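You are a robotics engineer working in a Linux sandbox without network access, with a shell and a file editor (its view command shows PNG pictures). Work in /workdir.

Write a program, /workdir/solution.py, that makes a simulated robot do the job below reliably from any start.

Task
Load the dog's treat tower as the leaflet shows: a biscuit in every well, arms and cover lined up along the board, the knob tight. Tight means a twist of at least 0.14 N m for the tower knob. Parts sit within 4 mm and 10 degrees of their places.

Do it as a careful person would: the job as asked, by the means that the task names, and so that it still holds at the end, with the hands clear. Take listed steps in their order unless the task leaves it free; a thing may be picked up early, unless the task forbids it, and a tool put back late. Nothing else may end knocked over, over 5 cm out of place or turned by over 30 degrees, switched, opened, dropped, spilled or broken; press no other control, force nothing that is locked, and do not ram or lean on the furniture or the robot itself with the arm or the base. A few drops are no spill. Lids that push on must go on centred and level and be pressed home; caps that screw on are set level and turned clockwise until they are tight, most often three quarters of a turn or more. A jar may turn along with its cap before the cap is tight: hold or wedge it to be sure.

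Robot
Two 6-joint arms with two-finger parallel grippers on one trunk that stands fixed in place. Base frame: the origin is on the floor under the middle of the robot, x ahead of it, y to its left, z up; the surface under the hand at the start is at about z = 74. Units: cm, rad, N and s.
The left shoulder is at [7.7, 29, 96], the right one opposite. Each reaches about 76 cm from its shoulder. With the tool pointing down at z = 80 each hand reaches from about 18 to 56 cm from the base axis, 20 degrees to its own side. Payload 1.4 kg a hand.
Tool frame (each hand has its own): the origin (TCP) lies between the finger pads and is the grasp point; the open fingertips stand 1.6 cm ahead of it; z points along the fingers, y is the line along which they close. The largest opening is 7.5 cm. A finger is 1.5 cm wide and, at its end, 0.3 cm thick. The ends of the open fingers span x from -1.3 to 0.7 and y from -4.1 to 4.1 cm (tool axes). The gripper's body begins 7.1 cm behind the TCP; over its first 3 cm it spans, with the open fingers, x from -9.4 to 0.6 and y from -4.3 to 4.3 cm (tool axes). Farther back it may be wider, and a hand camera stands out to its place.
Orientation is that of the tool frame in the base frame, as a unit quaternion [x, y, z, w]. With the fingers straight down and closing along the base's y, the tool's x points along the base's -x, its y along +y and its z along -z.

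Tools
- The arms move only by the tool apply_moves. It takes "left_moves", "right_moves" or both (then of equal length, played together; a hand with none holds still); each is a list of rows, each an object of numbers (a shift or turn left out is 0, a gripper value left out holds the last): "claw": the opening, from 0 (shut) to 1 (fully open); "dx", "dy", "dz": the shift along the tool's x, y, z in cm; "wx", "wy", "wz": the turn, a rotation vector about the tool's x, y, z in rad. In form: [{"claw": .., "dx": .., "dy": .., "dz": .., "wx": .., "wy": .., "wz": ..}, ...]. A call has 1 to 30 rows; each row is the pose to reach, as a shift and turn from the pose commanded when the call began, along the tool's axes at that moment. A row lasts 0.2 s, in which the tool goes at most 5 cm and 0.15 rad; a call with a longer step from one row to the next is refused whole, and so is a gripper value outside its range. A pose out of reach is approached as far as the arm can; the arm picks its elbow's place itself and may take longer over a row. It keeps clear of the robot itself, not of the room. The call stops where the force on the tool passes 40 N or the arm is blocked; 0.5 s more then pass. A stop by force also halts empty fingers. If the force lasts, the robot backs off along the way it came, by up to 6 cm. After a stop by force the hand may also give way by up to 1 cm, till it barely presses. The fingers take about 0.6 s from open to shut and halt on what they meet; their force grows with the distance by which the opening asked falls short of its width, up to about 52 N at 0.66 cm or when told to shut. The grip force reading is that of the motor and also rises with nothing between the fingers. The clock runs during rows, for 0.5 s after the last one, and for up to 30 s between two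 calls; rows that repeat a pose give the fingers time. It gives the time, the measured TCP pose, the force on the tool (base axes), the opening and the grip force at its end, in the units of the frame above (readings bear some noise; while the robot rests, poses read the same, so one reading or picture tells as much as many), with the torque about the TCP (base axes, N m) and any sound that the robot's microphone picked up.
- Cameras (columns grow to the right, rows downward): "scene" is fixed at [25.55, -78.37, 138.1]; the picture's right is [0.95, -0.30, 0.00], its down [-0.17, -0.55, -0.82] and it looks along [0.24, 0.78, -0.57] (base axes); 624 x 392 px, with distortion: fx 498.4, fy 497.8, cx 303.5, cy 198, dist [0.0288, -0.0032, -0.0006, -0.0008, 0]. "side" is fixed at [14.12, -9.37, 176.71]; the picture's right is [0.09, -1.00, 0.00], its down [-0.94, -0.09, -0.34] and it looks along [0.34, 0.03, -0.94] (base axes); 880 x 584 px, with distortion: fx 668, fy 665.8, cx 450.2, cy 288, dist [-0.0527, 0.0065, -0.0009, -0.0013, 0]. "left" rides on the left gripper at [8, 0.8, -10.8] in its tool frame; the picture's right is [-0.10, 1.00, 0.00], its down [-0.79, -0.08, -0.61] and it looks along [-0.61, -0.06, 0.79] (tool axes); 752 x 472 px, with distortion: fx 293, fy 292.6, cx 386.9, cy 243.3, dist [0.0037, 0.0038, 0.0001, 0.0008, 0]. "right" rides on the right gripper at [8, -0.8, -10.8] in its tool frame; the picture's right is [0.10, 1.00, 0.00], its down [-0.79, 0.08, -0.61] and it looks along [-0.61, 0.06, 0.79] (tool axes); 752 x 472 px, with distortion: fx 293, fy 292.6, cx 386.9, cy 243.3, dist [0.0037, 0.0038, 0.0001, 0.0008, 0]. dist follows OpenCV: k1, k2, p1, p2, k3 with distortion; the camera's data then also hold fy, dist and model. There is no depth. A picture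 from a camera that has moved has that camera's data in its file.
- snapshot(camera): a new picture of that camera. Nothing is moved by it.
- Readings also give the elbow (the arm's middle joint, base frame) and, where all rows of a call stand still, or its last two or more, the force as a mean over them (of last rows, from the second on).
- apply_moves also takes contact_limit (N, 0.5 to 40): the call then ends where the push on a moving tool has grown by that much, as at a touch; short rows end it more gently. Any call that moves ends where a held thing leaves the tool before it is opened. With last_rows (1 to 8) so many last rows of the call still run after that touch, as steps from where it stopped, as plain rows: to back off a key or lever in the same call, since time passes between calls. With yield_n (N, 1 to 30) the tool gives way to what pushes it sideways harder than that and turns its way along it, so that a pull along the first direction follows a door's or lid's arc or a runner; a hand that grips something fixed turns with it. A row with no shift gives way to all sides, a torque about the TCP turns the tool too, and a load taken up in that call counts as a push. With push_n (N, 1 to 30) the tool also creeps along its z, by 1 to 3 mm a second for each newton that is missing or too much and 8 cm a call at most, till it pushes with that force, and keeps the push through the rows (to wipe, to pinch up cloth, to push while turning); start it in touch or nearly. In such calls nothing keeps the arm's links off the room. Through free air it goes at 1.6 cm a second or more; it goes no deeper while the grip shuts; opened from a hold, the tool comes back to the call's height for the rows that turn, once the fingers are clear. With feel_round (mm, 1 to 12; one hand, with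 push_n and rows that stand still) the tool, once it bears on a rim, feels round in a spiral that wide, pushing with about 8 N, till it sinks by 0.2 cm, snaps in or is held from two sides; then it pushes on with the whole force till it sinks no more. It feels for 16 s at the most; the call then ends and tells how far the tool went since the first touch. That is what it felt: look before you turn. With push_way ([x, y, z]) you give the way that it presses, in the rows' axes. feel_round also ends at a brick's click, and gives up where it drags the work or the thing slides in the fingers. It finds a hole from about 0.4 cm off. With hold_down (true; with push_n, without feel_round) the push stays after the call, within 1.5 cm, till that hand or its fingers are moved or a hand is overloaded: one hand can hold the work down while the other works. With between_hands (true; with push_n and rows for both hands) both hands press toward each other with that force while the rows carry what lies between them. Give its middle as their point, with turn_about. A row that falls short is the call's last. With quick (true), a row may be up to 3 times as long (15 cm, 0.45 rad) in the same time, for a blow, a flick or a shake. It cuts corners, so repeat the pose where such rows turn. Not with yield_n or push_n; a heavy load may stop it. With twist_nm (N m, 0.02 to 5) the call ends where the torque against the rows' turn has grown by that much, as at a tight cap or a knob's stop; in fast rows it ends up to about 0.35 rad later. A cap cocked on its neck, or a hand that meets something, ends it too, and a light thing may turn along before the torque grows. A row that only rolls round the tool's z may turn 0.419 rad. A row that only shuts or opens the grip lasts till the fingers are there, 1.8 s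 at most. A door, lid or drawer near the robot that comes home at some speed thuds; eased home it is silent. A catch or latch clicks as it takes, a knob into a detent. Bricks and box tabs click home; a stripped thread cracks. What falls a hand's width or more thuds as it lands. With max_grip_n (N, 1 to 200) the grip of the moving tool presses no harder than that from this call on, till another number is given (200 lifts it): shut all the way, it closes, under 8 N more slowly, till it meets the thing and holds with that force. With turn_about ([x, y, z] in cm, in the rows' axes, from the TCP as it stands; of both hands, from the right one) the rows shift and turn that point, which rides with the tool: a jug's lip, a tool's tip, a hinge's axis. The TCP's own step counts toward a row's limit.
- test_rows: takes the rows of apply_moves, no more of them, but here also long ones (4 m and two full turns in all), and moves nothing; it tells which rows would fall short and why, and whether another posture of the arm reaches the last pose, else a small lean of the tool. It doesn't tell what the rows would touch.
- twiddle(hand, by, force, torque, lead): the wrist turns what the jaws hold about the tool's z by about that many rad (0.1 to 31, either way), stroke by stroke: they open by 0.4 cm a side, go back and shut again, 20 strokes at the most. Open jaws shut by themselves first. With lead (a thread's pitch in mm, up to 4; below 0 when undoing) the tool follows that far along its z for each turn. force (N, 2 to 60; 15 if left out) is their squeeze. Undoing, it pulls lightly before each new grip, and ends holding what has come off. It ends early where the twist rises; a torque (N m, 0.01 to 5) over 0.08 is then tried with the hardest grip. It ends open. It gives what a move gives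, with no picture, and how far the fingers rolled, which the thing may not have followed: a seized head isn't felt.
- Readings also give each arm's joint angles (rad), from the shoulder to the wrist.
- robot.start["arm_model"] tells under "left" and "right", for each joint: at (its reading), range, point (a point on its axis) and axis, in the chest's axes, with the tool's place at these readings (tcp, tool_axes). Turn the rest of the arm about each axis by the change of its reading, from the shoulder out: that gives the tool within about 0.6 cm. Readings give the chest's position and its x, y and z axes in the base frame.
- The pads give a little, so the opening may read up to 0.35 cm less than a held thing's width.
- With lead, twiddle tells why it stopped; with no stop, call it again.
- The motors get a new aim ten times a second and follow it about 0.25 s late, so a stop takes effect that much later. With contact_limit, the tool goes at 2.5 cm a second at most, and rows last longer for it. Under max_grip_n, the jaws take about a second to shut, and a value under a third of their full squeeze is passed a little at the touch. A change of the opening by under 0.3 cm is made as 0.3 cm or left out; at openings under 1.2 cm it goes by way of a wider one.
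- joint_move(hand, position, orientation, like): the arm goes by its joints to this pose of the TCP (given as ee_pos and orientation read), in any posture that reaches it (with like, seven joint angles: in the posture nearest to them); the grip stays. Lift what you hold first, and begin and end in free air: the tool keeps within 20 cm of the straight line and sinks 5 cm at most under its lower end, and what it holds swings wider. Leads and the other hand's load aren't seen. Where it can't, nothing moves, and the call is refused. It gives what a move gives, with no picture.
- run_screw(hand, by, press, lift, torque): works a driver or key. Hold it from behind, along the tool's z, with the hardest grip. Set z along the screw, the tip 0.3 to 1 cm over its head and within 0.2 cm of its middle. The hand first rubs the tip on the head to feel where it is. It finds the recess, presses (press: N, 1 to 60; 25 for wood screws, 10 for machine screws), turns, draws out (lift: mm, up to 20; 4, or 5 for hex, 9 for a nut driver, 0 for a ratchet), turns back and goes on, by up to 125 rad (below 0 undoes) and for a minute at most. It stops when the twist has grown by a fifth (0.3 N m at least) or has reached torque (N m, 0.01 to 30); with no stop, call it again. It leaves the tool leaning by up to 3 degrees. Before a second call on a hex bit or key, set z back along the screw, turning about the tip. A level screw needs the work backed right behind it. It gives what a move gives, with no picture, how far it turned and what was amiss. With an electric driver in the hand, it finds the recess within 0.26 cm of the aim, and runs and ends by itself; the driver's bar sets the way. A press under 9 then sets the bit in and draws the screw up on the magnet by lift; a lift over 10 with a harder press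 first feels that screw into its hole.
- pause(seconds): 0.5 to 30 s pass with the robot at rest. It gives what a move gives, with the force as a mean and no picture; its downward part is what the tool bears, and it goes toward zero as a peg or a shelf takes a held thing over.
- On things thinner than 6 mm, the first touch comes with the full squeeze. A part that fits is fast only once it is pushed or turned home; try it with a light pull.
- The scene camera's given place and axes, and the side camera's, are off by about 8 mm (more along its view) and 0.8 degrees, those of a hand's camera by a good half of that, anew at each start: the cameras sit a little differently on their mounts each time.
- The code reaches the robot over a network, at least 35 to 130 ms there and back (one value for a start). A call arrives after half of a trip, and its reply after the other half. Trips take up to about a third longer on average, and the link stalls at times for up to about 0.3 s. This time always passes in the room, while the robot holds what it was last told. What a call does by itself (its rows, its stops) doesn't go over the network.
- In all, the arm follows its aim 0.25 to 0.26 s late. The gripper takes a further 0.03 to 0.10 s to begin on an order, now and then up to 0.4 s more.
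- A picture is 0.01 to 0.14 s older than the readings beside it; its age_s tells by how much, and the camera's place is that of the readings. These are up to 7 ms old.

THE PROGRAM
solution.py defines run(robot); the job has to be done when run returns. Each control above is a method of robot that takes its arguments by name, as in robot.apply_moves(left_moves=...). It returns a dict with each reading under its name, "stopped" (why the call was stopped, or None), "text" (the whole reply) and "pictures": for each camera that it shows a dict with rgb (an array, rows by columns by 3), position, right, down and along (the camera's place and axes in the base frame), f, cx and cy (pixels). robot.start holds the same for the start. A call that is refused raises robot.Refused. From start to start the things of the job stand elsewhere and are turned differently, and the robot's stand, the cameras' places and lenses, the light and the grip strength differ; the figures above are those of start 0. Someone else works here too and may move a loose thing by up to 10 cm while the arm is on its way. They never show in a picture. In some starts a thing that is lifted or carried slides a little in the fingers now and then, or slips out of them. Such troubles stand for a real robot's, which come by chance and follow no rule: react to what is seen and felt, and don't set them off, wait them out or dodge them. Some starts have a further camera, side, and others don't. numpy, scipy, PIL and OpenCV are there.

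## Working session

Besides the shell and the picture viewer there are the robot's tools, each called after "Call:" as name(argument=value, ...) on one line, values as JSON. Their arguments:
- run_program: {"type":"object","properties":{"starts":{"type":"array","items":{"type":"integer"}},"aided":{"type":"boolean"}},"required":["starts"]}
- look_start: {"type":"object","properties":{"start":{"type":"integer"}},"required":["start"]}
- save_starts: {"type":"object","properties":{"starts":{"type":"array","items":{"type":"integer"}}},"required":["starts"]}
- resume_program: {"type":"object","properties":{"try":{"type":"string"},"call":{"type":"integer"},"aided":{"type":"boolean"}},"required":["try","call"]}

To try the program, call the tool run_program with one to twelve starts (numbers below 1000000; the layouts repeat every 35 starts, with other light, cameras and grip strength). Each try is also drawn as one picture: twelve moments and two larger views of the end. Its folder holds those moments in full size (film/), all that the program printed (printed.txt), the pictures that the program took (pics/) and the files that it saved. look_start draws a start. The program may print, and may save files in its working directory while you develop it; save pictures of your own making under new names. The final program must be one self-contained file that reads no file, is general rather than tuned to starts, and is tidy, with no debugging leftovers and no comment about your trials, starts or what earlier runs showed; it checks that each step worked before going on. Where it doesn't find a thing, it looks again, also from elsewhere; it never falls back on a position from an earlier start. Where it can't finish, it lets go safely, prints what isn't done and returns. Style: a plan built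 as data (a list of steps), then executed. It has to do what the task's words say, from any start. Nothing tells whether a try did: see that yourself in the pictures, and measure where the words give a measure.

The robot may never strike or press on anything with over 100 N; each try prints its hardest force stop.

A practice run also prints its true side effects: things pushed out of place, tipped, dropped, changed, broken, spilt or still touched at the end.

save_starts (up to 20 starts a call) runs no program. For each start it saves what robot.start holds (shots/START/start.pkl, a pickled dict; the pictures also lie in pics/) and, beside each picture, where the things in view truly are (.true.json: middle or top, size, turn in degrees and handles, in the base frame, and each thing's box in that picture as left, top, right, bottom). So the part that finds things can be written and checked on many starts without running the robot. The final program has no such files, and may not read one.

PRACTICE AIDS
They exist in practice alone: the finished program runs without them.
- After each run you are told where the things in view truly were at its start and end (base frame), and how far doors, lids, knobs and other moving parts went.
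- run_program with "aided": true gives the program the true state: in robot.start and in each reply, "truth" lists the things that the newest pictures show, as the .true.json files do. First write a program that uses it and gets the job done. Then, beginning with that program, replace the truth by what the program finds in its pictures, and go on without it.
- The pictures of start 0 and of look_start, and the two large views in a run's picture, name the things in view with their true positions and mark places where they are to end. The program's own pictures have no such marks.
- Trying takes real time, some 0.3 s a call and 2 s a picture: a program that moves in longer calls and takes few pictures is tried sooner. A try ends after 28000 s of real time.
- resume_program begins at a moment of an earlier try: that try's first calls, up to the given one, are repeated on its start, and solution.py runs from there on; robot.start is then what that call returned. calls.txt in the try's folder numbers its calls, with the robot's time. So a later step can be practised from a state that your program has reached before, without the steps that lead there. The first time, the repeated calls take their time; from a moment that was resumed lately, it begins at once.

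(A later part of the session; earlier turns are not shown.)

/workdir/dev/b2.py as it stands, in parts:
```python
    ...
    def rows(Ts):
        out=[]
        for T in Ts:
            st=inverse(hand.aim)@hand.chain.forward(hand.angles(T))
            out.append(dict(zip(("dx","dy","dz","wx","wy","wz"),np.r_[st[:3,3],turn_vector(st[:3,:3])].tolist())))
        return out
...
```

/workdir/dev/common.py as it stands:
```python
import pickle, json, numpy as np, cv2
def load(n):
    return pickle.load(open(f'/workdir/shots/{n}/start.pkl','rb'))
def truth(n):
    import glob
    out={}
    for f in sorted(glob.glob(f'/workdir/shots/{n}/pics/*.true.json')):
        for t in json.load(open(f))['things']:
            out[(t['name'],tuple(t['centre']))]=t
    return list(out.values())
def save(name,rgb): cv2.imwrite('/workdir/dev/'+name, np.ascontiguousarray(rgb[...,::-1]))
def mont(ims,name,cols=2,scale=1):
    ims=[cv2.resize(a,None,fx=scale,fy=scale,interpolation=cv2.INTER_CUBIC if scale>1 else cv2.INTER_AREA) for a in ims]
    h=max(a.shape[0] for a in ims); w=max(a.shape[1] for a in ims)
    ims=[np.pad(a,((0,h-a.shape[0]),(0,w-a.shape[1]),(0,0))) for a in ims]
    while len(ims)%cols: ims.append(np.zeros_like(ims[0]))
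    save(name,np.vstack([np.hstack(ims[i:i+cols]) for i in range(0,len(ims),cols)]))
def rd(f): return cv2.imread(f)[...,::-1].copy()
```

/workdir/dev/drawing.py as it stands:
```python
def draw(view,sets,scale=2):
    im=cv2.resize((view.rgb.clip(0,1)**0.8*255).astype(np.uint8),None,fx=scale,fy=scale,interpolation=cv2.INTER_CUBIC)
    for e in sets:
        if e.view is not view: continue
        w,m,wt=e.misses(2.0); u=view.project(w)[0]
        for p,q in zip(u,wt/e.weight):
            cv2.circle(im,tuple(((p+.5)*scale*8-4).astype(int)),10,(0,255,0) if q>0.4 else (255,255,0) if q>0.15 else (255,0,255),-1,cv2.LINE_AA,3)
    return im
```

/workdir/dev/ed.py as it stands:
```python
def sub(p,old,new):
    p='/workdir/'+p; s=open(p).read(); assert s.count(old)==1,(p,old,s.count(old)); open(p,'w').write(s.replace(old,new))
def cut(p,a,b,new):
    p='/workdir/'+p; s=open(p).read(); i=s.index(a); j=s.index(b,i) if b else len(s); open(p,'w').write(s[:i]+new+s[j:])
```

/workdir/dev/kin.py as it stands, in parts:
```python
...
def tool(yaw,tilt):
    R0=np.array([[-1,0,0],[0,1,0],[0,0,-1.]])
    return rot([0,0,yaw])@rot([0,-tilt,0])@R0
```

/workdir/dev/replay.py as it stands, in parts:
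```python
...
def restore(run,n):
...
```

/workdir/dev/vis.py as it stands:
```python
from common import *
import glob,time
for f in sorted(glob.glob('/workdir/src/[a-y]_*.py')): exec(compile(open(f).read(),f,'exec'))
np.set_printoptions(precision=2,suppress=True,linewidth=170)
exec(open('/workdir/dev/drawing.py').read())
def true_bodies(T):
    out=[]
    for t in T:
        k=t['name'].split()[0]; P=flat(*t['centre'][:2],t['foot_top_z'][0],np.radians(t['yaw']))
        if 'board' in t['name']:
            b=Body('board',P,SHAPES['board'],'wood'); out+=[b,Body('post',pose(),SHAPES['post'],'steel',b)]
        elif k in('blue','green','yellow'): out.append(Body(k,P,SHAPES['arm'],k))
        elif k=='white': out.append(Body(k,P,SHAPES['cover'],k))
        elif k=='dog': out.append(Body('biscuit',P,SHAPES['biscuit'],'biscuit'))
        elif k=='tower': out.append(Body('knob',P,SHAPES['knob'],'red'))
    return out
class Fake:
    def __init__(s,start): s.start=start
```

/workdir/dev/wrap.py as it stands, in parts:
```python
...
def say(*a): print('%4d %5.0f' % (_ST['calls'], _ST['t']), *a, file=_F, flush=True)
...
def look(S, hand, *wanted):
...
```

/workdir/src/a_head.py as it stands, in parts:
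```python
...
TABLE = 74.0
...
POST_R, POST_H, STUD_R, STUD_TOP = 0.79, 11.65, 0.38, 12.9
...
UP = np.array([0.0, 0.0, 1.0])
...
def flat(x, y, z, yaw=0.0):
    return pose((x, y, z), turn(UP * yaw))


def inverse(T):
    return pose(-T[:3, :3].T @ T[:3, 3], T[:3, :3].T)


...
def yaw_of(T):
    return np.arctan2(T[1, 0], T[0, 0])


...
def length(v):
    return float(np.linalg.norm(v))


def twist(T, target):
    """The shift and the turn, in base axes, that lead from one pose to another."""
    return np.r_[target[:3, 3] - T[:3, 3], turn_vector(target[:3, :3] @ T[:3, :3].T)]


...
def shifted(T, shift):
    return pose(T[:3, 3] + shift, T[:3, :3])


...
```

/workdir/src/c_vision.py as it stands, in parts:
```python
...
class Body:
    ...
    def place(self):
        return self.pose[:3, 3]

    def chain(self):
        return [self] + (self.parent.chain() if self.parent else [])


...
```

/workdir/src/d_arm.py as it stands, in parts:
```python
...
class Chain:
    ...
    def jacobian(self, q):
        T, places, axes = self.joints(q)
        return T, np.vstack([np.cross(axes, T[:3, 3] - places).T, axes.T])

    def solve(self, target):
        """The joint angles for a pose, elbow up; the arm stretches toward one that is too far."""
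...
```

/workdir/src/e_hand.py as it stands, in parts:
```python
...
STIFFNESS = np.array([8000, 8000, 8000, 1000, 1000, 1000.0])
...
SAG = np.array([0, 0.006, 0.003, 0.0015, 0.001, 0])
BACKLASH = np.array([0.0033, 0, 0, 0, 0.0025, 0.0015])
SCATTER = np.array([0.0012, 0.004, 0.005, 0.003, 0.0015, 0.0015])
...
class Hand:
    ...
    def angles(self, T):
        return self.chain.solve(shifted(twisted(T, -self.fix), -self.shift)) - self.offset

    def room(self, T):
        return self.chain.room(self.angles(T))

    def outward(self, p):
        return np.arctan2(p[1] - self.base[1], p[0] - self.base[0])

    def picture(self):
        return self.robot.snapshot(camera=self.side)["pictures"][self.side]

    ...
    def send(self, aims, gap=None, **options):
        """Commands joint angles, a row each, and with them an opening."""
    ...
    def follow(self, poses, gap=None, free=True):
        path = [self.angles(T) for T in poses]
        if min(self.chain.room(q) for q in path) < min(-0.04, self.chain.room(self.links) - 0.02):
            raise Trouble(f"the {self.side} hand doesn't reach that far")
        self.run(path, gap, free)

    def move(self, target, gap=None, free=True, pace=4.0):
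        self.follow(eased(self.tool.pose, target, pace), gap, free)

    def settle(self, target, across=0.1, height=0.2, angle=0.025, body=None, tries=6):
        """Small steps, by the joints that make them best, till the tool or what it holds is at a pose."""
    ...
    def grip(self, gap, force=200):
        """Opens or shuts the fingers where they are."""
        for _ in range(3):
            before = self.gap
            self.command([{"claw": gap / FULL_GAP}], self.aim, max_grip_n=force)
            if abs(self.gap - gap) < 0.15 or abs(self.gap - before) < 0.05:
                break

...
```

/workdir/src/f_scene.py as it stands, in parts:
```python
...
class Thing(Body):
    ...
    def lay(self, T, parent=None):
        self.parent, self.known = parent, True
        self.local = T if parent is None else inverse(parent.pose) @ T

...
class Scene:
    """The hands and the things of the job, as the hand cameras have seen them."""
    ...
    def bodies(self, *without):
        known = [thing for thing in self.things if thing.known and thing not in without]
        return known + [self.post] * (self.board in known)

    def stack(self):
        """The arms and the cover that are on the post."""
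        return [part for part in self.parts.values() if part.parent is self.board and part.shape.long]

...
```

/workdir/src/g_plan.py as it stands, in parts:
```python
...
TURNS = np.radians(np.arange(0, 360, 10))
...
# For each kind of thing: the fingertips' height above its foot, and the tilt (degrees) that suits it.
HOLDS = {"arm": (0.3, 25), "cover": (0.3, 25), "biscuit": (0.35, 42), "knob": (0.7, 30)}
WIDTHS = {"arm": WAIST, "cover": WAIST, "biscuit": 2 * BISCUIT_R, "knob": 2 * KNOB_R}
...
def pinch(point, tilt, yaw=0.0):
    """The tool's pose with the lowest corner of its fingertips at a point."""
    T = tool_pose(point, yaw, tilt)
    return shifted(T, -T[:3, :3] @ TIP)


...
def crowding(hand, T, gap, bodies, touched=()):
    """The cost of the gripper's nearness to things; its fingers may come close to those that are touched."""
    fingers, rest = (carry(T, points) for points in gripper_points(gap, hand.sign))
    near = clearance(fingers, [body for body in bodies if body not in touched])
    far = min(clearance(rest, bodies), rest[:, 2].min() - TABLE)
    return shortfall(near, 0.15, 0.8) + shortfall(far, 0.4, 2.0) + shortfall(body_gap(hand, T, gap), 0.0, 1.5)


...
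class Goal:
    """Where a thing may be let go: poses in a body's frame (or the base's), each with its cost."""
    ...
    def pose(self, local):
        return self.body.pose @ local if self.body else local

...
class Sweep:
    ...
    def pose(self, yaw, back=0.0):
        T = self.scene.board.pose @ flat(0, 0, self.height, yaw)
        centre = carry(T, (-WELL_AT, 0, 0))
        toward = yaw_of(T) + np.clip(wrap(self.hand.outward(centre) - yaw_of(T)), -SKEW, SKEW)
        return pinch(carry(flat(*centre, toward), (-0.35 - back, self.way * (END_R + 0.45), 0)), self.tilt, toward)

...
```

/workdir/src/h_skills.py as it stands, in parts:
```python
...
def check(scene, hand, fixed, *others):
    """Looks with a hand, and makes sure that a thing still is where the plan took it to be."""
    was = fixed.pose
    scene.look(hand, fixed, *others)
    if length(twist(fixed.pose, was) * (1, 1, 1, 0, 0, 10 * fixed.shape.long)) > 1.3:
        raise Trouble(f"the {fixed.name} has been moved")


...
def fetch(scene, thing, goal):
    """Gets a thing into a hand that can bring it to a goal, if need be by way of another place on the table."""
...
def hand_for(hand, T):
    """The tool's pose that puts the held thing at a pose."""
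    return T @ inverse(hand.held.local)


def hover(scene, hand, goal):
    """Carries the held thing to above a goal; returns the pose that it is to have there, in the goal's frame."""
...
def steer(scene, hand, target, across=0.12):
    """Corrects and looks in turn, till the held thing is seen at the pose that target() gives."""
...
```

View /workdir/runs/026_start1/film.png

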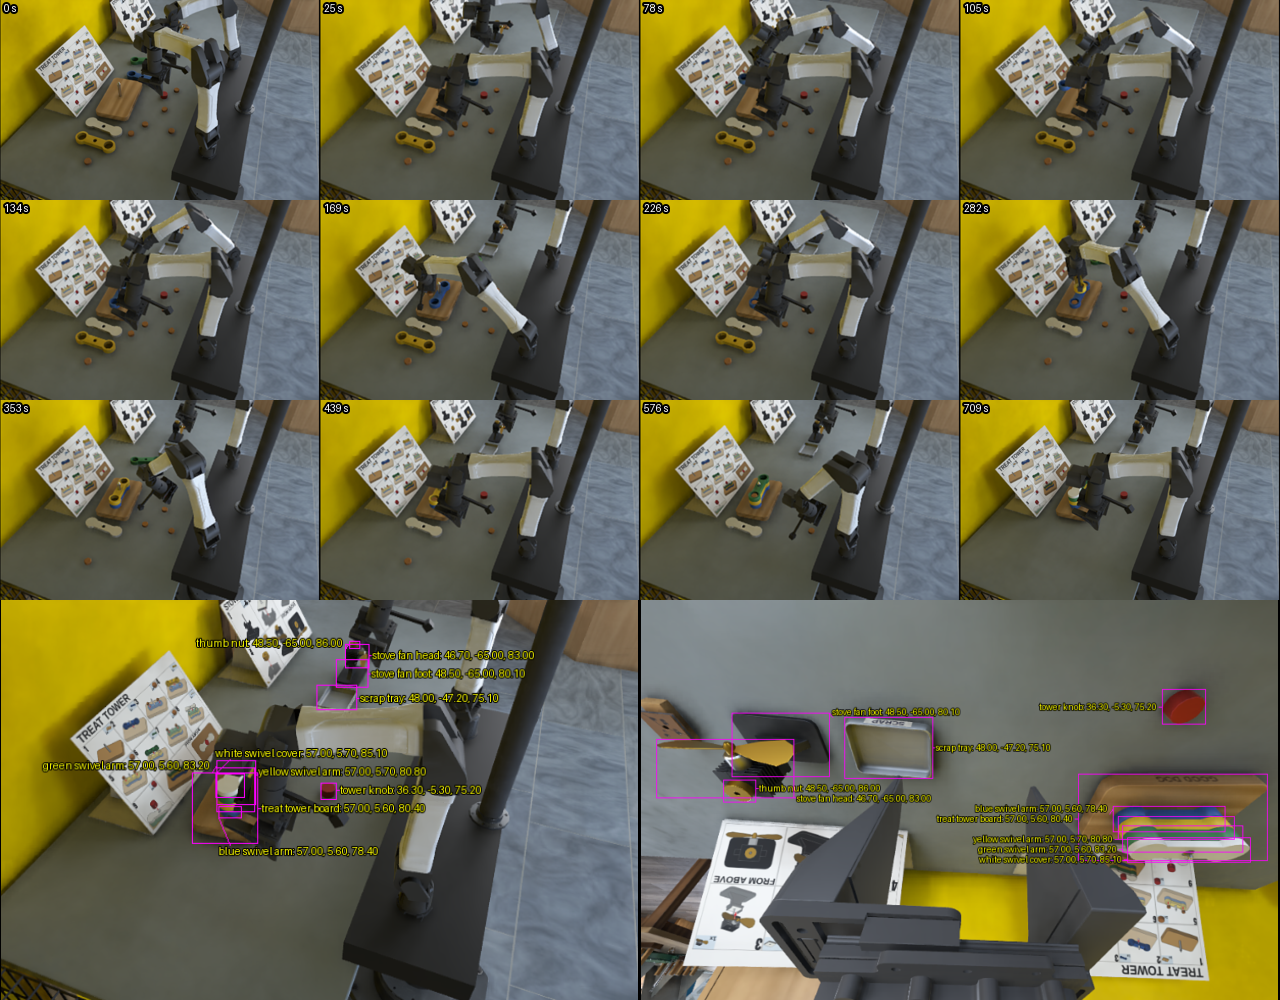

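```bash
cd /workdir && cut -c1-190 runs/026_start8/log.txt | awk '$1>120' | grep -v 'biscu ' | head -90
```

```text
 122   213   gap 2.98 1.2
 140   238 STEP thread yellow arm
 140   238  take yellow arm left tilt 51 [57.41 30.21 74.  ]
 143   248  look 25 l d[-0.1 -0.  -0.1 -0.7 -0.2 -0.1] yello 0.67/118 0.1s
 145   251  look 26 l d[0.  0.1 0.1 0.3 0.  0.1] yello 0.52/75 0.6s
 149   256   gap 3.97 50.0
 151   262  look 27 l d[-0.1 -0.1 -0.6  0.7  0.4 -0.1] board 0.81/62 yello 0.57/70 est[-0.41 -0.1  17.16] true[-0.19 -0.11 17.3 ] yaw 59.4/61 tilt 0.3/0 0.1s
 157   270  look 28 l d[ 0.1  0.1 -0.   0.1  0.3  0.1] board 0.75/69 yello 0.51/70 est[ 0.38 -0.12 15.02] true[ 0.61 -0.06 15.1 ] yaw 60.5/61 tilt 0.4/0 0.1s
 159   272  look 29 l d[-0.1 -0.1  0.1  0.1 -0.  -0.1] board 0.75/67 yello 0.51/71 est[-0.41  0.26 15.06] true[-0.22  0.29 15.1 ] yaw 59.2/60 tilt 0.5/1 0.1s
 161   273  look 30 l d[ 0.1  0.1  0.  -0.1  0.1  0.1] board 0.75/71 yello 0.52/71 est[ 0.43 -0.11 15.07] true[ 0.61 -0.16 15.1 ] yaw 60.5/61 tilt 0.4/0 0.1s
 163   275  look 31 l d[-0.2 -0.2  0.   0.1 -0.1 -0.2] board 0.75/67 yello 0.49/70 est[-0.43  0.31 15.09] true[-0.22  0.29 15.1 ] yaw 59.2/60 tilt 0.4/1 0.1s
 165   277  look 32 l d[ 0.2  0.2 -0.  -0.1 -0.   0.2] board 0.73/72 yello 0.51/70 est[ 0.57 -0.24 15.09] true[ 0.82 -0.24 15.1 ] yaw 60.4/61 tilt 0.2/1 0.1s
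 165   277 TROUBLE the yellow arm doesn't come to rest over its place
 167   280  look 33 l d[-0.  -0.1 -0.7  0.6  0.3 -0.1] board 0.86/65 yello 0.55/71 est[-0.27  0.03 16.98] true[-0.01  0.1  17.2 ] yaw 59.1/61 tilt 0.4/1 0.1s
 172   286  look 34 l d[0.  0.1 0.1 0.2 0.3 0.1] board 0.76/73 yello 0.52/70 est[ 0.2  -0.07 15.18] true[ 0.41 -0.07 15.3 ] yaw 60.8/62 tilt 0.4/0 0.2s
 174   288  look 35 l d[-0.   0.   0.1 -0.   0.1 -0. ] board 0.75/71 yello 0.52/71 est[-0.01  0.1  15.26] true[ 0.2   0.01 15.3 ] yaw 60.0/61 tilt 0.6/0 0.1s
 188   330  slid in 14 calls [-0.15  0.12  0.05  0.04 -0.02  0.04] [-2.2, 0.3, 0.3]
 191   333  look 36 l d[-0.  -0.1 -0.  -0.1 -0.2 -0. ] board 0.65/65 yello 0.68/65 yaw 60.9/60 0.1s
 191   333 STEP line_up 3.0
 191   333  sweep push left [241. 180.  48.]
 193   338  look 37 l d[-0.2  0.  -0.5  0.8  0.1 -0.1] board 0.81/77 yello 0.58/107 yaw 60.2/60 0.2s
 197   345  look 38 l d[ 0.   0.   0.3 -0.7  0.1 -0. ] board 0.76/57 blue  0.79/66 yaw -16.0/-16 yello 0.57/131 yaw -5.9/-6 0.1s
 197   345  sweep gather 2 right [-11.   0.  45.]
 200   357  look 39 r d[-0.1 -0.  -0.1 -0.1  0.6  0.2] board 0.81/84 blue  0.87/44 yaw -16.2/-16 yello 0.70/95 yaw -5.8/-6 0.2s
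 205   364  look 40 r d[ 0.1 -0.1  0.   0.2 -0.1 -0.1] board 0.76/97 0.2s
 212   372  look 41 r d[ 0.1 -0.1 -0.  -0.   0.4 -0.1] board 0.87/79 blue  0.84/40 yaw 0.3/0 yello 0.73/85 yaw 0.8/1 0.2s
 212   372 STEP fill yellow arm 1
 212   372  take biscuit right tilt 40 [ 46.4  -10.27  74.  ]
 224   396   gap 2.93 1.4
 250   431 STEP fill yellow arm -1
 250   431  take biscuit left tilt 45 [44.56 -4.05 74.  ]
 263   458   gap 2.95 2.1
 274   472 STEP thread green arm
 274   472  take green arm right tilt 45 [ 51.92 -35.58  74.  ]
 277   483  look 56 r d[ 0.  -0.2 -0.1  0.6 -0.1  0. ] green 0.59/121 0.2s
 279   485  look 57 r d[-0.  -0.   0.  -0.   0.1 -0. ] green 0.47/132 1.0s
 284   493   gap 3.96 48.8
 286   499  look 58 r d[ 0.1  0.2 -0.4 -0.3  0.9 -0. ] board 0.77/43 green 0.53/122 est[ 0.18 -0.09 16.93] true[ 0.2   0.01 17.  ] yaw -50.1/-50 tilt 1.0/0 0.2s
 292   507  look 59 r d[ 0.  -0.1  0.  -0.2  0.  -0. ] board 0.77/37 green 0.51/123 est[-0.25 -0.15 15.04] true[-0.29 -0.12 15.1 ] yaw -49.9/-50 tilt 0.1/1 0.2s
 294   509  look 60 r d[-0.1  0.1 -0.   0.1 -0.1  0. ] board 0.68/37 green 0.53/123 est[ 0.28  0.17 15.02] true[ 0.29  0.22 15.1 ] yaw -49.3/-49 tilt 0.2/1 0.2s
 296   510  look 61 r d[-0.   0.1  0.   0.   0.2  0. ] board 0.66/38 green 0.53/124 est[ 0.13  0.08 14.99] true[ 0.09  0.11 15.  ] yaw -50.3/-50 tilt 0.2/1 0.2s
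 300   521  slid in 4 calls [-0.08 -0.06 -0.01 -0.14  0.17 -0.06] [-0.3, 0.3, -1.3]
 303   524  look 62 r d[-0.  -0.   0.1 -0.1 -0.8 -0. ] board 0.64/43 green 0.62/110 yaw -50.0/-50 0.2s
 303   524 STEP line_up 3.0
 303   524  sweep push right [-50.   0.  40.]
 305   528  look 63 r d[ 0.   0.  -0.2 -0.5  0.1  0. ] board 0.81/68 green 0.71/115 yaw -49.7/-50 0.3s
 309   536  look 64 r d[ 0.  -0.   0.1  0.3  0.5  0. ] board 0.79/58 blue  0.81/50 yaw 2.0/2 yello 0.82/63 yaw 9.1/9 green 0.72/128 yaw 0.9/1 0.2s
 309   536  sweep gather 3 right [ 5.  0. 51.]
 311   540  look 65 r d[ 0.2 -0.1 -0.3 -0.   0.8 -0.2] board 0.84/57 blue  0.84/45 yaw 1.9/2 yello 0.76/48 yaw 9.2/9 green 0.60/92 yaw 0.8/1 0.2s
 316   547  look 66 r d[-0.  -0.2  0.   0.  -0.6  0. ] board 0.74/101 0.2s
 326   560  look 67 r d[-0.   0.1  0.1  0.1  0.8  0.1] board 0.80/62 blue  0.85/45 yaw 1.0/1 yello 0.80/42 yaw 1.8/2 green 0.65/98 yaw 1.5/1 0.3s
 326   560 STEP fill green arm 1
 326   560  take biscuit left tilt 45 [46.75 11.14 74.  ]
 341   588   gap 2.93 3.0
 360   614 STEP fill green arm -1
 360   614  take biscuit right tilt 40 [32.89 -1.93 74.  ]
 374   640   gap 2.95 2.2
 397   671 STEP thread cover
 397   671  take cover left tilt 48 [56.47 20.16 74.  ]
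 400   682  look 83 l d[-0.1  0.1 -0.2 -0.1 -0.2 -0.2] cover 0.92/84 0.2s
 402   684  look 84 l d[ 0.  -0.   0.1  0.1  0.3  0. ] cover 0.81/92 0.7s
 407   691   gap 3.94 47.9
 409   697 TROUBLE the board isn't where it was
 409   697  look 85 l d[-0.   0.  -0.5  0.4  0.2  0. ] board 0.23/49 cover 0.55/82 est[ 0.07  0.02 16.19] true[ 0.01 -0.1  16.1 ] yaw 69.6/68 tilt 0.5/1 0.8s
 412   705 SOUND heard thud
 431   738 TROUBLE the board isn't where it was
 431   738  look 86 l d[-0.   0.  -0.4  0.4  0.4  0. ] board 0.94/36 cover 0.09/90 est[ 0.05 -0.14 17.31] true[15.79 36.59  0.7 ] yaw 59.7/-79 tilt 0.7/0 0.7s
 453   779 TROUBLE the board isn't where it was
 453   779  look 87 l d[-0.1  0.  -0.1  0.  -0.  -0.1] board 0.29/40 cover 0.21/93 est[-66.63  46.92  16.88] true[-15.79 -36.59   0.7 ] yaw 22.9/-79 tilt 0.1/0 0.7s
 475   821 TROUBLE the board isn't where it was
 475   821  look 88 l d[-0.   0.  -0.4  0.3  0.2  0. ] board 0.95/36 cover 0.08/89 est[-0.33 -0.11 17.25] true[-15.79 -36.59   0.7 ] yaw 59.6/-79 tilt 0.6/0 0.7s
 497   863 TROUBLE the board isn't where it was
 497   863  look 89 l d[-0.   0.  -0.4  0.4  0.1 -0. ] board 0.94/36 cover 0.08/87 est[ 0.18  0.33 17.13] true[15.79 36.59  0.7 ] yaw 59.7/-79 tilt 0.4/0 0.7s
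 498   869 END cpu 88
```

```bash
cd /workdir && for s in 4 19; do grep -E 'STEP|TROUBLE|STOP|SOUND|gap|drag|set_down|slid|sweep' runs/026_start$s/log.txt | cut -c1-110 | tr '\n' '|' | sed 's/  */ /g'; echo; echo; done
```

```text
 0 0 STEP survey| 25 34 STEP thread blue arm| 34 70 gap 3.95 47.8| 63 128 slid in 11 calls [ 0.05 0.06 -0.34 0.1 -0.02 0.05] [0.3, -0.1, -0.5]| 66 132 STEP line_up 3.0| 66 132 sweep gather 1 left [160. 180. 40.]| 83 162 STEP fill blue arm 1| 94 183 gap 2.94 2.4| 118 216 STEP fill blue arm -1| 134 247 gap 2.94 3.5| 145 263 STEP thread yellow arm| 154 281 gap 3.95 45.8| 170 306 slid in 4 calls [ 0.04 -0.13 0.18 -0.07 0.05 -0.02] [1.2, 0.8, 0.7]| 173 309 STEP line_up 3.0| 173 309 sweep push left [210. 180. 40.]| 179 321 sweep gather 2 left [175. 180. 40.]| 196 344 STEP fill yellow arm 1| 209 366 gap 2.94 2.7| 227 390 STEP fill yellow arm -1| 236 409 gap 2.97 1.0| 249 427 STEP thread green arm| 258 446 gap 3.95 46.9| 280 480 slid in 4 calls [-0.03 -0.02 0.25 0.03 -0.09 0.02] [-0.1, 0.4, 0.5]| 283 483 STEP line_up 3.0| 283 483 sweep push right [-30. 0. 40.]| 289 495 sweep gather 3 right [ 3. 0. 51.]| 306 521 STEP fill green arm 1| 321 550 gap 2.94 3.5| 336 571 STEP fill green arm -1| 349 596 gap 2.97 2.9| 366 620 STEP thread cover| 375 638 gap 3.92 43.7| 385 653 slid in 1 calls [ 0.18 0.07 -0.04 0.08 -0.63 0.25] [1.7, -0.7, 1.5]| 388 655 STEP line_up 1.5| 388 655 sweep push left [219. 180. 40.]| 394 666 sweep gather 2 left [179. 180. 40.]| 411 689 sweep gather 3 left [180. 180. 40.]|

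 0 0 STEP survey| 25 36 STEP thread blue arm| 32 69 gap 3.94 55.0| 46 97 slid in 4 calls [ 0.1 0.02 0.17 0.05 -0.26 -0.03] [-3.3, -0.2, 0.1]| 49 100 STEP line_up 3.0| 49 100 sweep push right [-29. 0. 40.]| 55 112 STEP fill blue arm 1| 71 144 gap 2.94 1.2| 82 161 STEP fill blue arm -1| 93 188 gap 2.98 0.9| 106 205 STEP thread yellow arm| 115 224 gap 3.94 53.3| 139 265 slid in 5 calls [-0.01 0.01 0.13 -0.12 -0.23 -0. ] [0.9, -0.4, -0.8]| 142 268 STEP line_up 3.0| 142 268 sweep gather 2 left [191. 180. 40.]| 155 287 STEP fill yellow arm 1| 164 308 gap 2.98 0.7| 189 340 STEP fill yellow arm -1| 202 367 gap 2.94 2.4| 222 398 STEP thread green arm| 230 414 gap 3.94 53.6| 253 450 slid in 2 calls [ 0.03 0.04 0.17 -0. -0.01 0.04] [3.9, 1.8, -0.6]| 256 453 STEP line_up 3.0| 256 453 sweep push right [-61. 0. 40.]| 262 465 sweep gather 3 right [ 7. 0. 48.]| 278 489 STEP fill green arm 1| 290 514 gap 2.94 2.9| 304 535 STEP fill green arm -1| 318 560 gap 2.94 2.2| 329 577 STEP thread cover| 329 577 drag cover| 337 597 drag cover| 353 629 gap 3.91 55.1| 359 643 slid in 1 calls [ 0.19 -0.08 -0.19 -0.37 -0.41 0.21] [-2.0, 2.3, -0.6]| 362 646 STEP line_up 1.5| 362 646 sweep push left [219. 180. 40.]| 368 657 sweep gather 2 left [179. 180. 40.]| 385 681 sweep gather 2 left [178. 180. 40.]|
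```

```bash
cd /workdir/dev && cat replay.py && python3 replay.py 026_start8 85 && sed -n '/thread cover/,$p' ../runs/026_start19/log.txt | cut -c1-180 | head -12
```

```text
from vis import *
import sys,vis
def restore(run,n):
    d='/workdir/runs/'+run
    st,side,wanted,p,tr=pickle.load(open(f'{d}/looks/{n:03d}.pkl','rb'))
    if os.path.exists(d+'/start.pkl'): start=pickle.load(open(d+'/start.pkl','rb'))
    else: start=load(int(run.split('start')[1]))
    S=Scene(Fake(start))
    for h,dd in zip(S.hands,st['hands']):
        for k,v in dd.items(): setattr(h,k,v)
        h.camera.local=dd['mount']; h.tool.local=twisted(h.modelled(),h.fix)
    for t,(known,local,parent) in zip(S.things,st['things']):
        t.known,t.local=known,local
        t.parent=None if parent is None else S.things[parent] if parent>=0 else S.hands[parent+2].tool
        if parent is not None and parent<0: S.hands[parent+2].held=t
    p=dict(p,rgb=cv2.imdecode(p['rgb'],1)); hand=S.hands[side=='right']; hand.picture=lambda:p
    return S,hand,[S.things[i] for i in wanted],tr
import os
def relook(run,n):
    S,hand,wanted,tr=restore(run,n)
    try: S.look(hand,*wanted)
    except Trouble as e: print(n,e)
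    return S,hand,wanted,tr
if __name__=='__main__':
    ims=[]
    for a in sys.argv[2:]:
        run,n=a.split(':') if ':' in a else (sys.argv[1],a)
        S,hand,wanted,tr=relook(run,int(n)); print(n,*['%s %.2f/%d'%(w.name,w.support,w.seen) for w in wanted])
        ims.append(draw(S.edges[0].view,S.edges,1)[::-1,::-1])
    mont(ims,'a.png',2,1)
85 the board isn't where it was
85 board 0.00/0 cover 0.55/82
 329   577 STEP thread cover
 329   577  drag cover
 332   588  look 73 l d[-0.   0.1 -0.1 -0.2  0.6  0. ] cover 0.71/131 0.2s
 337   597  look 74 l d[-0.   0.   0.1 -0.1 -0.  -0. ] cover 0.79/126 1.0s
 337   597  drag cover
 339   602  look 75 l d[-0.1  0.  -0.  -0.4  0.5 -0. ] cover 0.77/136 0.2s
 344   611  look 76 l d[ 0.  -0.   0.  -0.1  0.2 -0. ] cover 0.75/124 1.0s
 344   611  take cover left tilt 35 [61.37 29.33 74.  ]
 347   620  look 77 l d[-0.   0.  -0.1  0.3 -0.   0. ] cover 0.92/80 0.1s
 349   623  look 78 l d[-0.  -0.1 -0.  -0.2 -0.2 -0. ] cover 0.83/110 0.2s
 353   629   gap 3.91 55.1
 356   638  look 79 l d[-0.   0.1 -0.2  0.4 -0.1  0. ] board 0.81/35 cover 0.82/83 est[ 0.48  0.17 15.48] true[ 0.43  0.1  15.4 ] yaw 39.8/40 tilt 0.4/0 0.2s
```

View /workdir/dev/a.png

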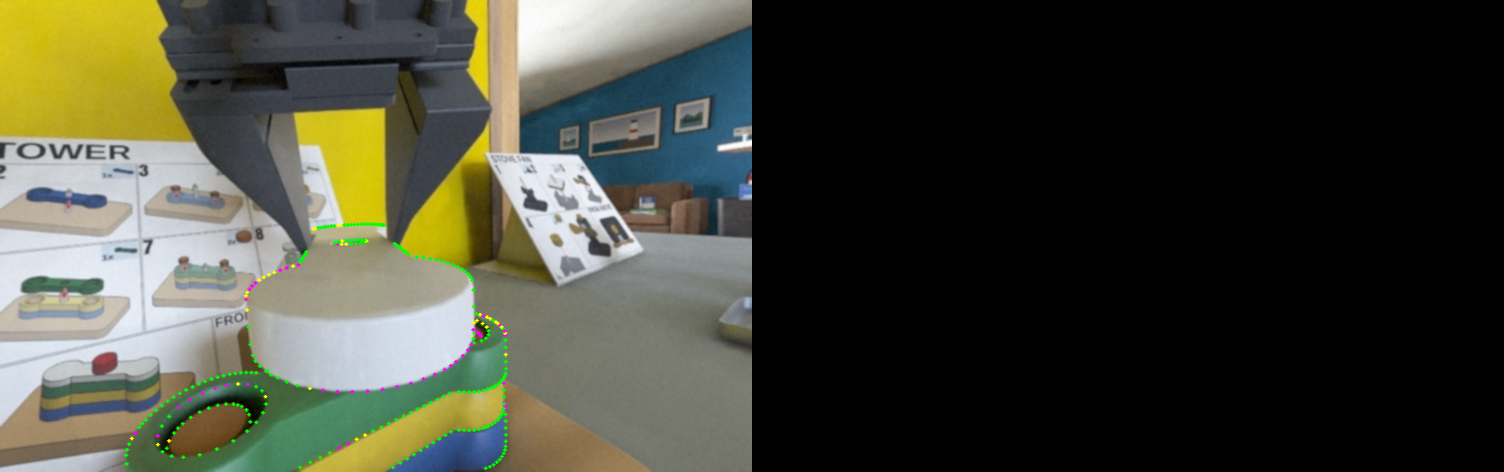

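```bash
cd /workdir/dev && cat > t30.py <<'E'
from replay import *
import glob
for run in sys.argv[1:]:
    n=len(glob.glob(f'/workdir/runs/{run}/looks/*.pkl')); prev=None; rows={'left':[], 'right':[]}
    for i in range(1,n+1):
        S,hand,wanted,tr=restore(run,i)
        if not(S.board in wanted and hand.held): prev=None; continue
        try: S.look(hand,*wanted)
        except Trouble: prev=None; continue
        rel=inverse(S.board.pose)@hand.tool.pose
        if prev and prev[0]==hand.side:
            B=S.board.pose
            d=twist(B@prev[1],B@rel); T,J=hand.chain.jacobian(hand.links+hand.offset)
            dm=hand.motors-prev[2]; dl=hand.links-prev[3]
            tang=J[:3,0]/length(J[:3,0]); 
            other=(J[:3,1:]@dl[1:])@tang
            rows[hand.side].append(((d[:3]@tang-other), dm[0]*length(J[:3,0]), dl[0]*length(J[:3,0]), i))
        prev=(hand.side,rel,hand.motors,hand.links)
    for s in rows:
        print(run,s,' '.join('%d:(m%.2f l%.2f s%.2f)'%(i,m,l,a) for a,m,l,i in rows[s] if abs(m-l)>0.12))
E
python3 t30.py 026_start1 026_start4 026_start8 026_start19
```

```text
026_start1 left 26:(m-0.06 l0.13 s0.03) 38:(m-0.76 l-0.41 s-0.66) 39:(m0.62 l0.25 s0.38) 46:(m0.75 l0.47 s0.59) 63:(m0.19 l0.04 s0.01) 69:(m-1.08 l-0.77 s-0.90) 70:(m0.16 l0.02 s0.09) 71:(m-0.19 l0.00 s-0.08) 76:(m-0.62 l-0.28 s-0.83) 77:(m0.90 l0.61 s0.93) 78:(m-0.83 l-0.53 s-0.80) 79:(m0.92 l0.55 s0.90)
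026_start1 right 4:(m0.92 l0.77 s0.90) 18:(m0.05 l0.35 s0.04) 19:(m0.58 l0.42 s0.75) 20:(m-0.56 l-0.40 s-0.63)
026_start4 left 13:(m-0.63 l-0.48 s-0.55) 14:(m0.43 l0.30 s0.16) 38:(m0.36 l0.13 s0.31) 39:(m-0.60 l-0.31 s-0.61) 46:(m0.39 l0.18 s0.27)
026_start4 right 20:(m1.87 l1.68 s1.77) 52:(m-0.47 l-0.21 s-0.73) 53:(m1.03 l0.75 s0.96) 54:(m-0.57 l-0.28 s-0.57) 55:(m0.84 l0.46 s0.79) 56:(m-0.89 l-0.51 s-0.72) 73:(m0.39 l0.26 s0.38)
026_start8 left 14:(m-2.07 l-1.89 s-2.05) 28:(m-0.66 l-0.31 s-0.69) 29:(m0.84 l0.46 s0.86) 30:(m-0.94 l-0.51 s-0.92) 31:(m0.88 l0.45 s0.94) 32:(m-1.01 l-0.58 s-1.14) 33:(m1.09 l0.71 s1.00) 34:(m-0.40 l-0.22 s-0.40) 53:(m0.50 l0.16 s0.40) 71:(m1.40 l1.14 s1.25)
026_start8 right 4:(m-0.88 l-0.65 s-0.97) 45:(m1.33 l1.13 s1.30) 46:(m-0.52 l-0.37 s-0.54) 59:(m-0.59 l-0.29 s-0.56) 60:(m0.62 l0.30 s0.61)
026_start19 left 12:(m-0.40 l-0.26 s-0.53) 25:(m-0.11 l0.20 s0.19) 62:(m-0.02 l-0.14 s-0.03) 63:(m-0.47 l-0.35 s-0.54) 64:(m0.53 l0.27 s0.45)
026_start19 right 34:(m1.15 l0.91 s1.11) 35:(m-0.36 l-0.15 s-0.31) 36:(m0.89 l0.54 s0.82) 43:(m0.52 l0.22 s0.56) 44:(m-0.81 l-0.65 s-0.80) 50:(m-0.52 l-0.14 s-0.36) 51:(m0.40 l0.23 s0.39) 70:(m1.21 l1.06 s1.09)
```

```bash
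cd /workdir/dev && cat vis.py | head -40; cat > t31.py <<'E'
from vis import *
S=Scene(Fake(load(0)))
for xy in [(51,9),(51,-3),(57,0),(62,0),(67,-3),(67,0)]:
  for hand in S.hands:
    out=hand.outward(np.array(xy)); row=[]
    for tilt in (0,10,15,20,25,30,35,40,45,50,54):
        ys=np.arange(-180,181,5)
        ok=np.array([hand.room(pinch((*xy,TABLE+11.85+1.2),np.radians(tilt),out+np.radians(y)))>0.03 for y in ys])
        if ok[36]:
            a=36;b=36
            while a>0 and ok[a-1]: a-=1
            while b<72 and ok[b+1]: b+=1
            row.append('%d:[%d,%d]'%(tilt,ys[a],ys[b]))
    print(xy,hand.side,'%.0f'%length(np.array(xy)-hand.base[:2]),*row)
print(S.hands[0].chain.low,S.hands[0].chain.high)
E
python3 t31.py; cat mkres.py
```

```text
from common import *
import glob,time
for f in sorted(glob.glob('/workdir/src/[a-y]_*.py')): exec(compile(open(f).read(),f,'exec'))
np.set_printoptions(precision=2,suppress=True,linewidth=170)
exec(open('/workdir/dev/drawing.py').read())
def true_bodies(T):
    out=[]
    for t in T:
        k=t['name'].split()[0]; P=flat(*t['centre'][:2],t['foot_top_z'][0],np.radians(t['yaw']))
        if 'board' in t['name']:
            b=Body('board',P,SHAPES['board'],'wood'); out+=[b,Body('post',pose(),SHAPES['post'],'steel',b)]
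        elif k in('blue','green','yellow'): out.append(Body(k,P,SHAPES['arm'],k))
        elif k=='white': out.append(Body(k,P,SHAPES['cover'],k))
        elif k=='dog': out.append(Body('biscuit',P,SHAPES['biscuit'],'biscuit'))
        elif k=='tower': out.append(Body('knob',P,SHAPES['knob'],'red'))
    return out
class Fake:
    def __init__(s,start): s.start=start
(51, 9) left 50 10:[-100,100] 15:[-90,90] 20:[-85,85] 25:[-85,85] 30:[-85,85] 35:[-85,85] 40:[-85,85] 45:[-80,80] 50:[-80,80] 54:[-80,80]
(51, 9) right 60 35:[-35,35] 40:[-45,45] 45:[-50,50] 50:[-55,55] 54:[-60,60]
(51, -3) left 56 25:[-30,30] 30:[-50,50] 35:[-55,55] 40:[-60,60] 45:[-65,65] 50:[-65,65] 54:[-70,70]
(51, -3) right 52 20:[-55,60] 25:[-70,70] 30:[-70,70] 35:[-75,75] 40:[-75,75] 45:[-75,75] 50:[-75,75] 54:[-75,75]
(57, 0) left 59 30:[-10,10] 35:[-35,35] 40:[-45,45] 45:[-55,55] 50:[-55,55] 54:[-60,60]
(57, 0) right 59 30:[-10,10] 35:[-35,35] 40:[-45,45] 45:[-55,55] 50:[-55,55] 54:[-60,60]
(62, 0) left 64 40:[-15,15] 45:[-30,30] 50:[-40,40] 54:[-45,45]
(62, 0) right 64 40:[-15,15] 45:[-30,30] 50:[-40,40] 54:[-45,45]
(67, -3) left 69 54:[-15,15]
(67, -3) right 67 50:[-25,25] 54:[-35,35]
(67, 0) left 68 50:[-10,10] 54:[-25,25]
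(67, 0) right 68 50:[-10,10] 54:[-25,25]
[-2.58 -1.54  0.03 -1.54  0.03 -2.06] [3.02 2.06 3.05 1.54 3.11 2.06]
# mkres.py RUN CALL body.py : dev/r.py resumes with the scene as it was; body defines go(scene, robot)
import sys,pickle,base64,zlib,os,re
run,call,body=sys.argv[1:4]; d='/workdir/runs/'+run
st,calls=pickle.load(open(f'{d}/state_{int(call):04d}.pkl','rb'))
if os.path.exists(d+'/start.pkl'): start=pickle.load(open(d+'/start.pkl','rb'))
else:
    s=pickle.load(open('/workdir/shots/%s/start.pkl'%re.search(r'start(\d+)',run)[1],'rb'))
    start={k:v if k!='pictures' else {c:dict(p,rgb=None) for c,p in v.items()} for k,v in s.items() if k not in('truth','text')}
blob=base64.b64encode(zlib.compress(pickle.dumps((st,calls,start)))).decode()
open('/workdir/dev/r.py','w').write(open(body).read()+f'''
def run(robot):
    import base64, zlib
    st, _ST['calls'], start = _pk.loads(zlib.decompress(base64.b64decode("{blob}")))
    _pk.dump(start, open('start.pkl', 'wb'))
    R = _Robot(robot); R.start = start
    S = _ST['S'] = Scene(R); _restore(S, st)
    go(S, R)
''')
```

```bash
cd /workdir/dev && python3 - <<'E'
from ed import *
sub('src/e_hand.py','BACKLASH = np.array([0.0033,','BACKLASH = np.array([0.001,')
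sub('src/g_plan.py','"knob": (0.7, 30)','"knob": (0.7, 45)')
E
cat > k1.py <<'E'
def swing(scene, hand, T, grip, gap):
    def fine(yaw):
        P = T @ flat(0, 0, 0, yaw) @ grip
        return hand.room(P) > 0.05 and crowding(hand, P, gap, scene.bodies(scene.parts["knob"]), [scene.board, *scene.stack(), scene.post]) < np.inf
    steps = np.radians(np.arange(5, 51, 5))
    return [way * next((a - steps[0] for a in steps if not fine(way * a)), steps[-1]) for way in (1, -1)]
def tell(S, hand, tag):
    o = _ST['last']; s = hand.side
    want = hand.chain.solve(hand.aim); lag = (want - hand.motors)
    T, J = hand.chain.jacobian(hand.motors)
    w = np.linalg.solve(J.T, lag * STIFFNESS)
    say(tag, 'lag', (lag * 1000).round(), 'W', w.round(1), 'F', o[s + '_wrist_force'], 'M', o[s + '_wrist_torque'], 'yaw %.1f z %.2f' % (np.degrees(yaw_of(hand.tool.pose)), hand.tool.place[2]), 'gap', hand.gap, hand.squeeze)
def truth(S, hand):
    hand.picture()
    for x in _ST['truth']:
        if x['name'][:5] in ('tower', 'treat', 'white'): say('    ', x['name'][:5], x['centre'], x['yaw'], x['tilt'], x['foot_top_z'], {k: v for k, v in x.items() if k not in ('name', 'centre', 'yaw', 'tilt', 'foot_top_z', 'box', 'size')} if x['name'][:5] == 'tower' else '')
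def go(S, R):
    knob = S.parts['knob']
    goal = Goal(S.board, 0.6, [(0.0, flat(0, 0, STUD_TOP, yaw)) for yaw in TURNS])
    hand = fetch(S, knob, goal)
    local = hover(S, hand, goal)
    first, last = swing(S, hand, goal.pose(local), inverse(knob.local), 5.2); say('swing', np.degrees([first, last]))
    check(S, hand, S.board, knob)
    steer(S, hand, lambda: shifted(goal.pose(local) @ flat(0, 0, 0, first), UP * 0.5), 0.07)
    T = goal.pose(local) @ flat(0, 0, 0, first)
    for z in (0.0, -0.4, -0.8, -1.2):
        hand.move(hand_for(hand, shifted(T, UP * z)), free=False, pace=0.5); tell(S, hand, 'down %.1f' % z); truth(S, hand)
    S.look(hand, S.board, knob)
    T = shifted(goal.pose(local), -0.9 * UP); grip = inverse(knob.local)
    for stroke in range(5):
        yaws = np.arange(first, last - 0.01, -np.radians(10))
        for a, b in zip(yaws, yaws[1:]):
            try:
                aims, _, _ = hand.aims([hand.angles(T @ flat(0, 0, 0, y) @ grip) for y in np.linspace(a, b, 11)[1:]])
                hand.send(aims, twist_nm=0.3)
            except Trouble as e:
                tell(S, hand, 'stopped'); say(_ST['last']['text'][:400]); truth(S, hand); return
            tell(S, hand, 'turn %d %.0f' % (stroke, np.degrees(b)))
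        truth(S, hand)
        z = knob.place[2] if hand.held else z
        if hand.held:
            hand.held = None; knob.lay(flat(*S.board.place[:2], z, yaw_of(knob.pose)), S.board)
        hand.grip(5.5)
        P = shifted(T, UP * (z - T[2, 3]))
        hand.follow([P @ flat(0, 0, 0, y) @ grip for y in np.linspace(b, first, 25)], free=False)
        try: S.look(hand, S.board, knob)
        except Trouble: pass
        truth(S, hand)
        P = flat(*S.board.place[:2], knob.place[2], yaw_of(T)); T = shifted(P, -0.3 * UP)
        hand.settle(P @ flat(0, 0, 0, first) @ grip)
        hand.grip(3.0); tell(S, hand, 'gripped')
E
ls ../runs/026_start4/state* | tail -1; python3 mkres.py 026_start4 $(ls ../runs/026_start4/state* | tail -1 | sed 's/.*_0*//;s/.pkl//') k1.py && ../build.sh dev/wrap.py dev/r.py
```

```text
../runs/026_start4/state_0422.pkl
1763 solution.py
```

Call:
resume_program(try="026_start4", call=422, aided=true)

```text
start 4: the program ran to its end; ended at 746 s after 28 calls; force stops 0; side effects: dt knob is still touched; picture: runs/027_start4/film.png
truly, at the start (base frame, cm): treat tower board middle [55.4, -1.2, 80.4], turned -89.0 degrees; blue swivel arm middle [56.9, -22.4, 75.2], turned -10.0 degrees; dog biscuit middle [32.4, 7.3, 74.7], turned 15.0 degrees; dog biscuit middle [35.7, 0.0, 74.7], turned -93.0 degrees; yellow swivel arm middle [48.8, 36.0, 75.2], turned -18.0 degrees; dog biscuit middle [38.7, 25.3, 74.7], turned 174.0 degrees; dog biscuit middle [29.8, 13.1, 74.7], turned 17.0 degrees; green swivel arm middle [54.7, -37.0, 75.2], turned 153.0 degrees; dog biscuit middle [39.6, -17.5, 74.7], turned 169.0 degrees; dog biscuit middle [30.5, -0.4, 74.7], turned -12.0 degrees; white swivel cover middle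 [54.3, 22.9, 74.7], turned 6.0 degrees; tower knob middle [40.9, -6.7, 75.2], turned -24.0 degrees
truly, at the end (base frame, cm): treat tower board middle [55.3, -1.2, 80.4], turned -89.0 degrees; blue swivel arm middle [55.3, -1.3, 78.4], turned 92.0 degrees; dog biscuit middle [55.1, -8.2, 78.5], turned -29.0 degrees; dog biscuit middle [55.1, 5.9, 80.9], turned -175.0 degrees; yellow swivel arm middle [55.3, -1.2, 80.8], turned -88.0 degrees; dog biscuit middle [54.9, 5.7, 78.5], turned 95.0 degrees; dog biscuit middle [55.1, -7.9, 83.4], turned -73.0 degrees; green swivel arm middle [55.4, -1.2, 83.2], turned -88.0 degrees; dog biscuit middle [54.8, 5.8, 83.4], turned 167.0 degrees; dog biscuit middle [55.2, -7.9, 80.9], turned 29.0 degrees; white swivel cover middle [55.4, -1.2, 85.1], turned -88.0 degrees; tower knob middle [55.3, -1.2, 87.8], turned -53.0 degrees; treat tower leaflet middle [81.1, 10.8, 87.3], turned -93.0 degrees; scrap tray middle [48.0, -52.2, 75.1], turned -90.0 degrees; thumb nut middle [48.5, -70.0, 86.0], turned -90.0 degrees; stove fan head middle [46.7, -70.0, 83.0], turned -90.0 degrees
```

```bash
cd /workdir && cut -c1-230 runs/027_start4/log.txt
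```

```text
 422     0  take knob left tilt 45 [40.96 -7.09 74.  ]
 424   710  look 1 l d[-0.1 -0.  -0.2  0.5 -0.3  0.1] knob 0.81/42 0.3s
 426   713  look 2 l d[ 0.   0.1  0.   0.2 -0.1 -0.1] knob 0.55/39 0.2s
 434   724   gap 3.92 50.1
 435   730 swing [ 50. -10.]
 436   730  look 3 l d[ 0.  -0.  -0.3  0.5  0.6  0.1] board 0.87/52 knob 0.69/28 est[ 0.06  0.06 16.89] true[ 0.3   0.09 17.  ] yaw 11.1/-5 tilt 1.1/1 0.2s
 439   735  look 4 l d[-0.   0.   0.1  0.3 -0.3  0. ] board 0.69/28 knob 0.56/27 est[ 0.02 -0.04 14.51] true[ 0.2  0.2 14.5] yaw 60.1/44 tilt 0.8/1 0.3s
 440   738 down 0.0 lag [ 0. -3. -5. -2.  5.  1.] W [ 1.2 -0.9  1.  26.6 32.9  5.6] F [-0.8, -0.6, 0.5] M [0.03, 0.01, 0.0] yaw 151.7 z 89.38 gap 3.92 49.8
 441   738      treat [55.4, -1.3, 80.4] -89.0 0 [74.0, 86.9] 
 441   738      white [55.4, -1.3, 85.1] -88.0 0 [84.4, 85.8] 
 441   738      tower [55.0, -1.4, 88.3] -46.0 1 [87.0, 89.5] {}
 441   738      treat [81.1, 10.8, 87.3] -93.0 0 [74.0, 100.5] 
 442   739 down -0.4 lag [-0. -0. -6.  9. -9.  3.] W [ 2.7 -1.6  1.3 39.2 80.  -3.8] F [0.9, -0.8, -0.3] M [0.0, -0.01, -0.01] yaw 151.8 z 89.21 gap 3.92 50.3
 443   739      treat [55.4, -1.2, 80.4] -89.0 0 [74.0, 86.9] 
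 443   739      white [55.4, -1.3, 85.1] -88.0 0 [84.4, 85.8] 
 443   739      tower [55.5, -1.1, 88.1] -44.0 2 [86.8, 89.4] {}
 443   739      treat [81.1, 10.8, 87.3] -93.0 0 [74.0, 100.5] 
 444   741 down -0.8 lag [-2.  3. -5.  4. -5. 11.] W [ 3.  -1.7  0.7 31.6 76.   2.6] F [-0.5, 1.1, 1.7] M [0.1, -0.06, -0.03] yaw 151.0 z 88.94 gap 3.88 50.3
 445   741      treat [55.3, -1.2, 80.4] -89.0 0 [74.0, 86.9] 
 445   741      white [55.4, -1.2, 85.1] -88.0 0 [84.4, 85.8] 
 445   741      tower [55.3, -1.2, 87.8] -45.0 0 [86.6, 89.1] {}
 445   741      treat [81.1, 10.8, 87.3] -93.0 0 [74.0, 100.5] 
 446   744 down -1.2 lag [-0.  7.  3. -8. -1. 12.] W [  0.3  -0.3  -1.5 -19.6 -14.8   7.8] F [-1.6, 1.4, 4.7] M [0.15, 0.04, -0.06] yaw 151.0 z 88.92 gap 3.88 50.1
 447   744      treat [55.3, -1.2, 80.4] -89.0 0 [74.0, 86.9] 
 447   744      white [55.4, -1.2, 85.1] -88.0 0 [84.4, 85.8] 
 447   744      tower [55.3, -1.2, 87.8] -45.0 0 [86.6, 89.1] {}
 447   744      treat [81.1, 10.8, 87.3] -93.0 0 [74.0, 100.5] 
 448   744  look 5 l d[-0.   0.   0.  -0.1 -0.6 -0. ] board 0.72/29 knob 0.55/27 est[-0.1  -0.14 13.86] true[ 0.   0.  13.8] yaw 59.3/44 tilt 1.1/0 0.2s
 449   746 STOP stopped in row 9 (left hand): the torque grew by the amount asked; the commanded pose is now the measured one
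 449   746 TROUBLE stopped in row 9 (left hand): the torque grew by the amount asked; the commanded pose is now the measured one
 449   746 stopped lag [ 0. -1.  3. -5.  1.  1.] W [ -1.8   1.   -0.6 -29.5 -46.2   5.8] F [-0.4, 0.1, 1.3] M [0.08, -0.12, 0.02] yaw 142.6 z 88.97 gap 3.88 49.6
 449   746 time: 746.3
left_ee_pos: [54.62, -1.34, 89.98]
left_orientation: [0.277, 0.867, -0.142, 0.389]
left_wrist_force: [-0.4, 0.1, 1.3]
left_wrist_torque: [0.08, -0.12, 0.02]
left_finger_gap: 3.88
left_grip_force: 49.6
left_joint angles: [0.552, 0.681, 0.0, 1.428, 0.185, 1.489, -0.031]
left_elbow: [21.9, 20.18, 116.52]
right_ee_pos: [31.85, -35.87, 100.39]
right_orientation: [0.001, 0.995, -0.004, 0.1]

 450   746      treat [55.3, -1.2, 80.4] -89.0 0 [74.0, 86.9] 
 450   746      white [55.4, -1.2, 85.1] -88.0 0 [84.4, 85.8] 
 450   746      tower [55.3, -1.2, 87.8] -53.0 0 [86.6, 89.0] {}
 450   746      treat [81.1, 10.8, 87.3] -93.0 0 [74.0, 100.5] 
```

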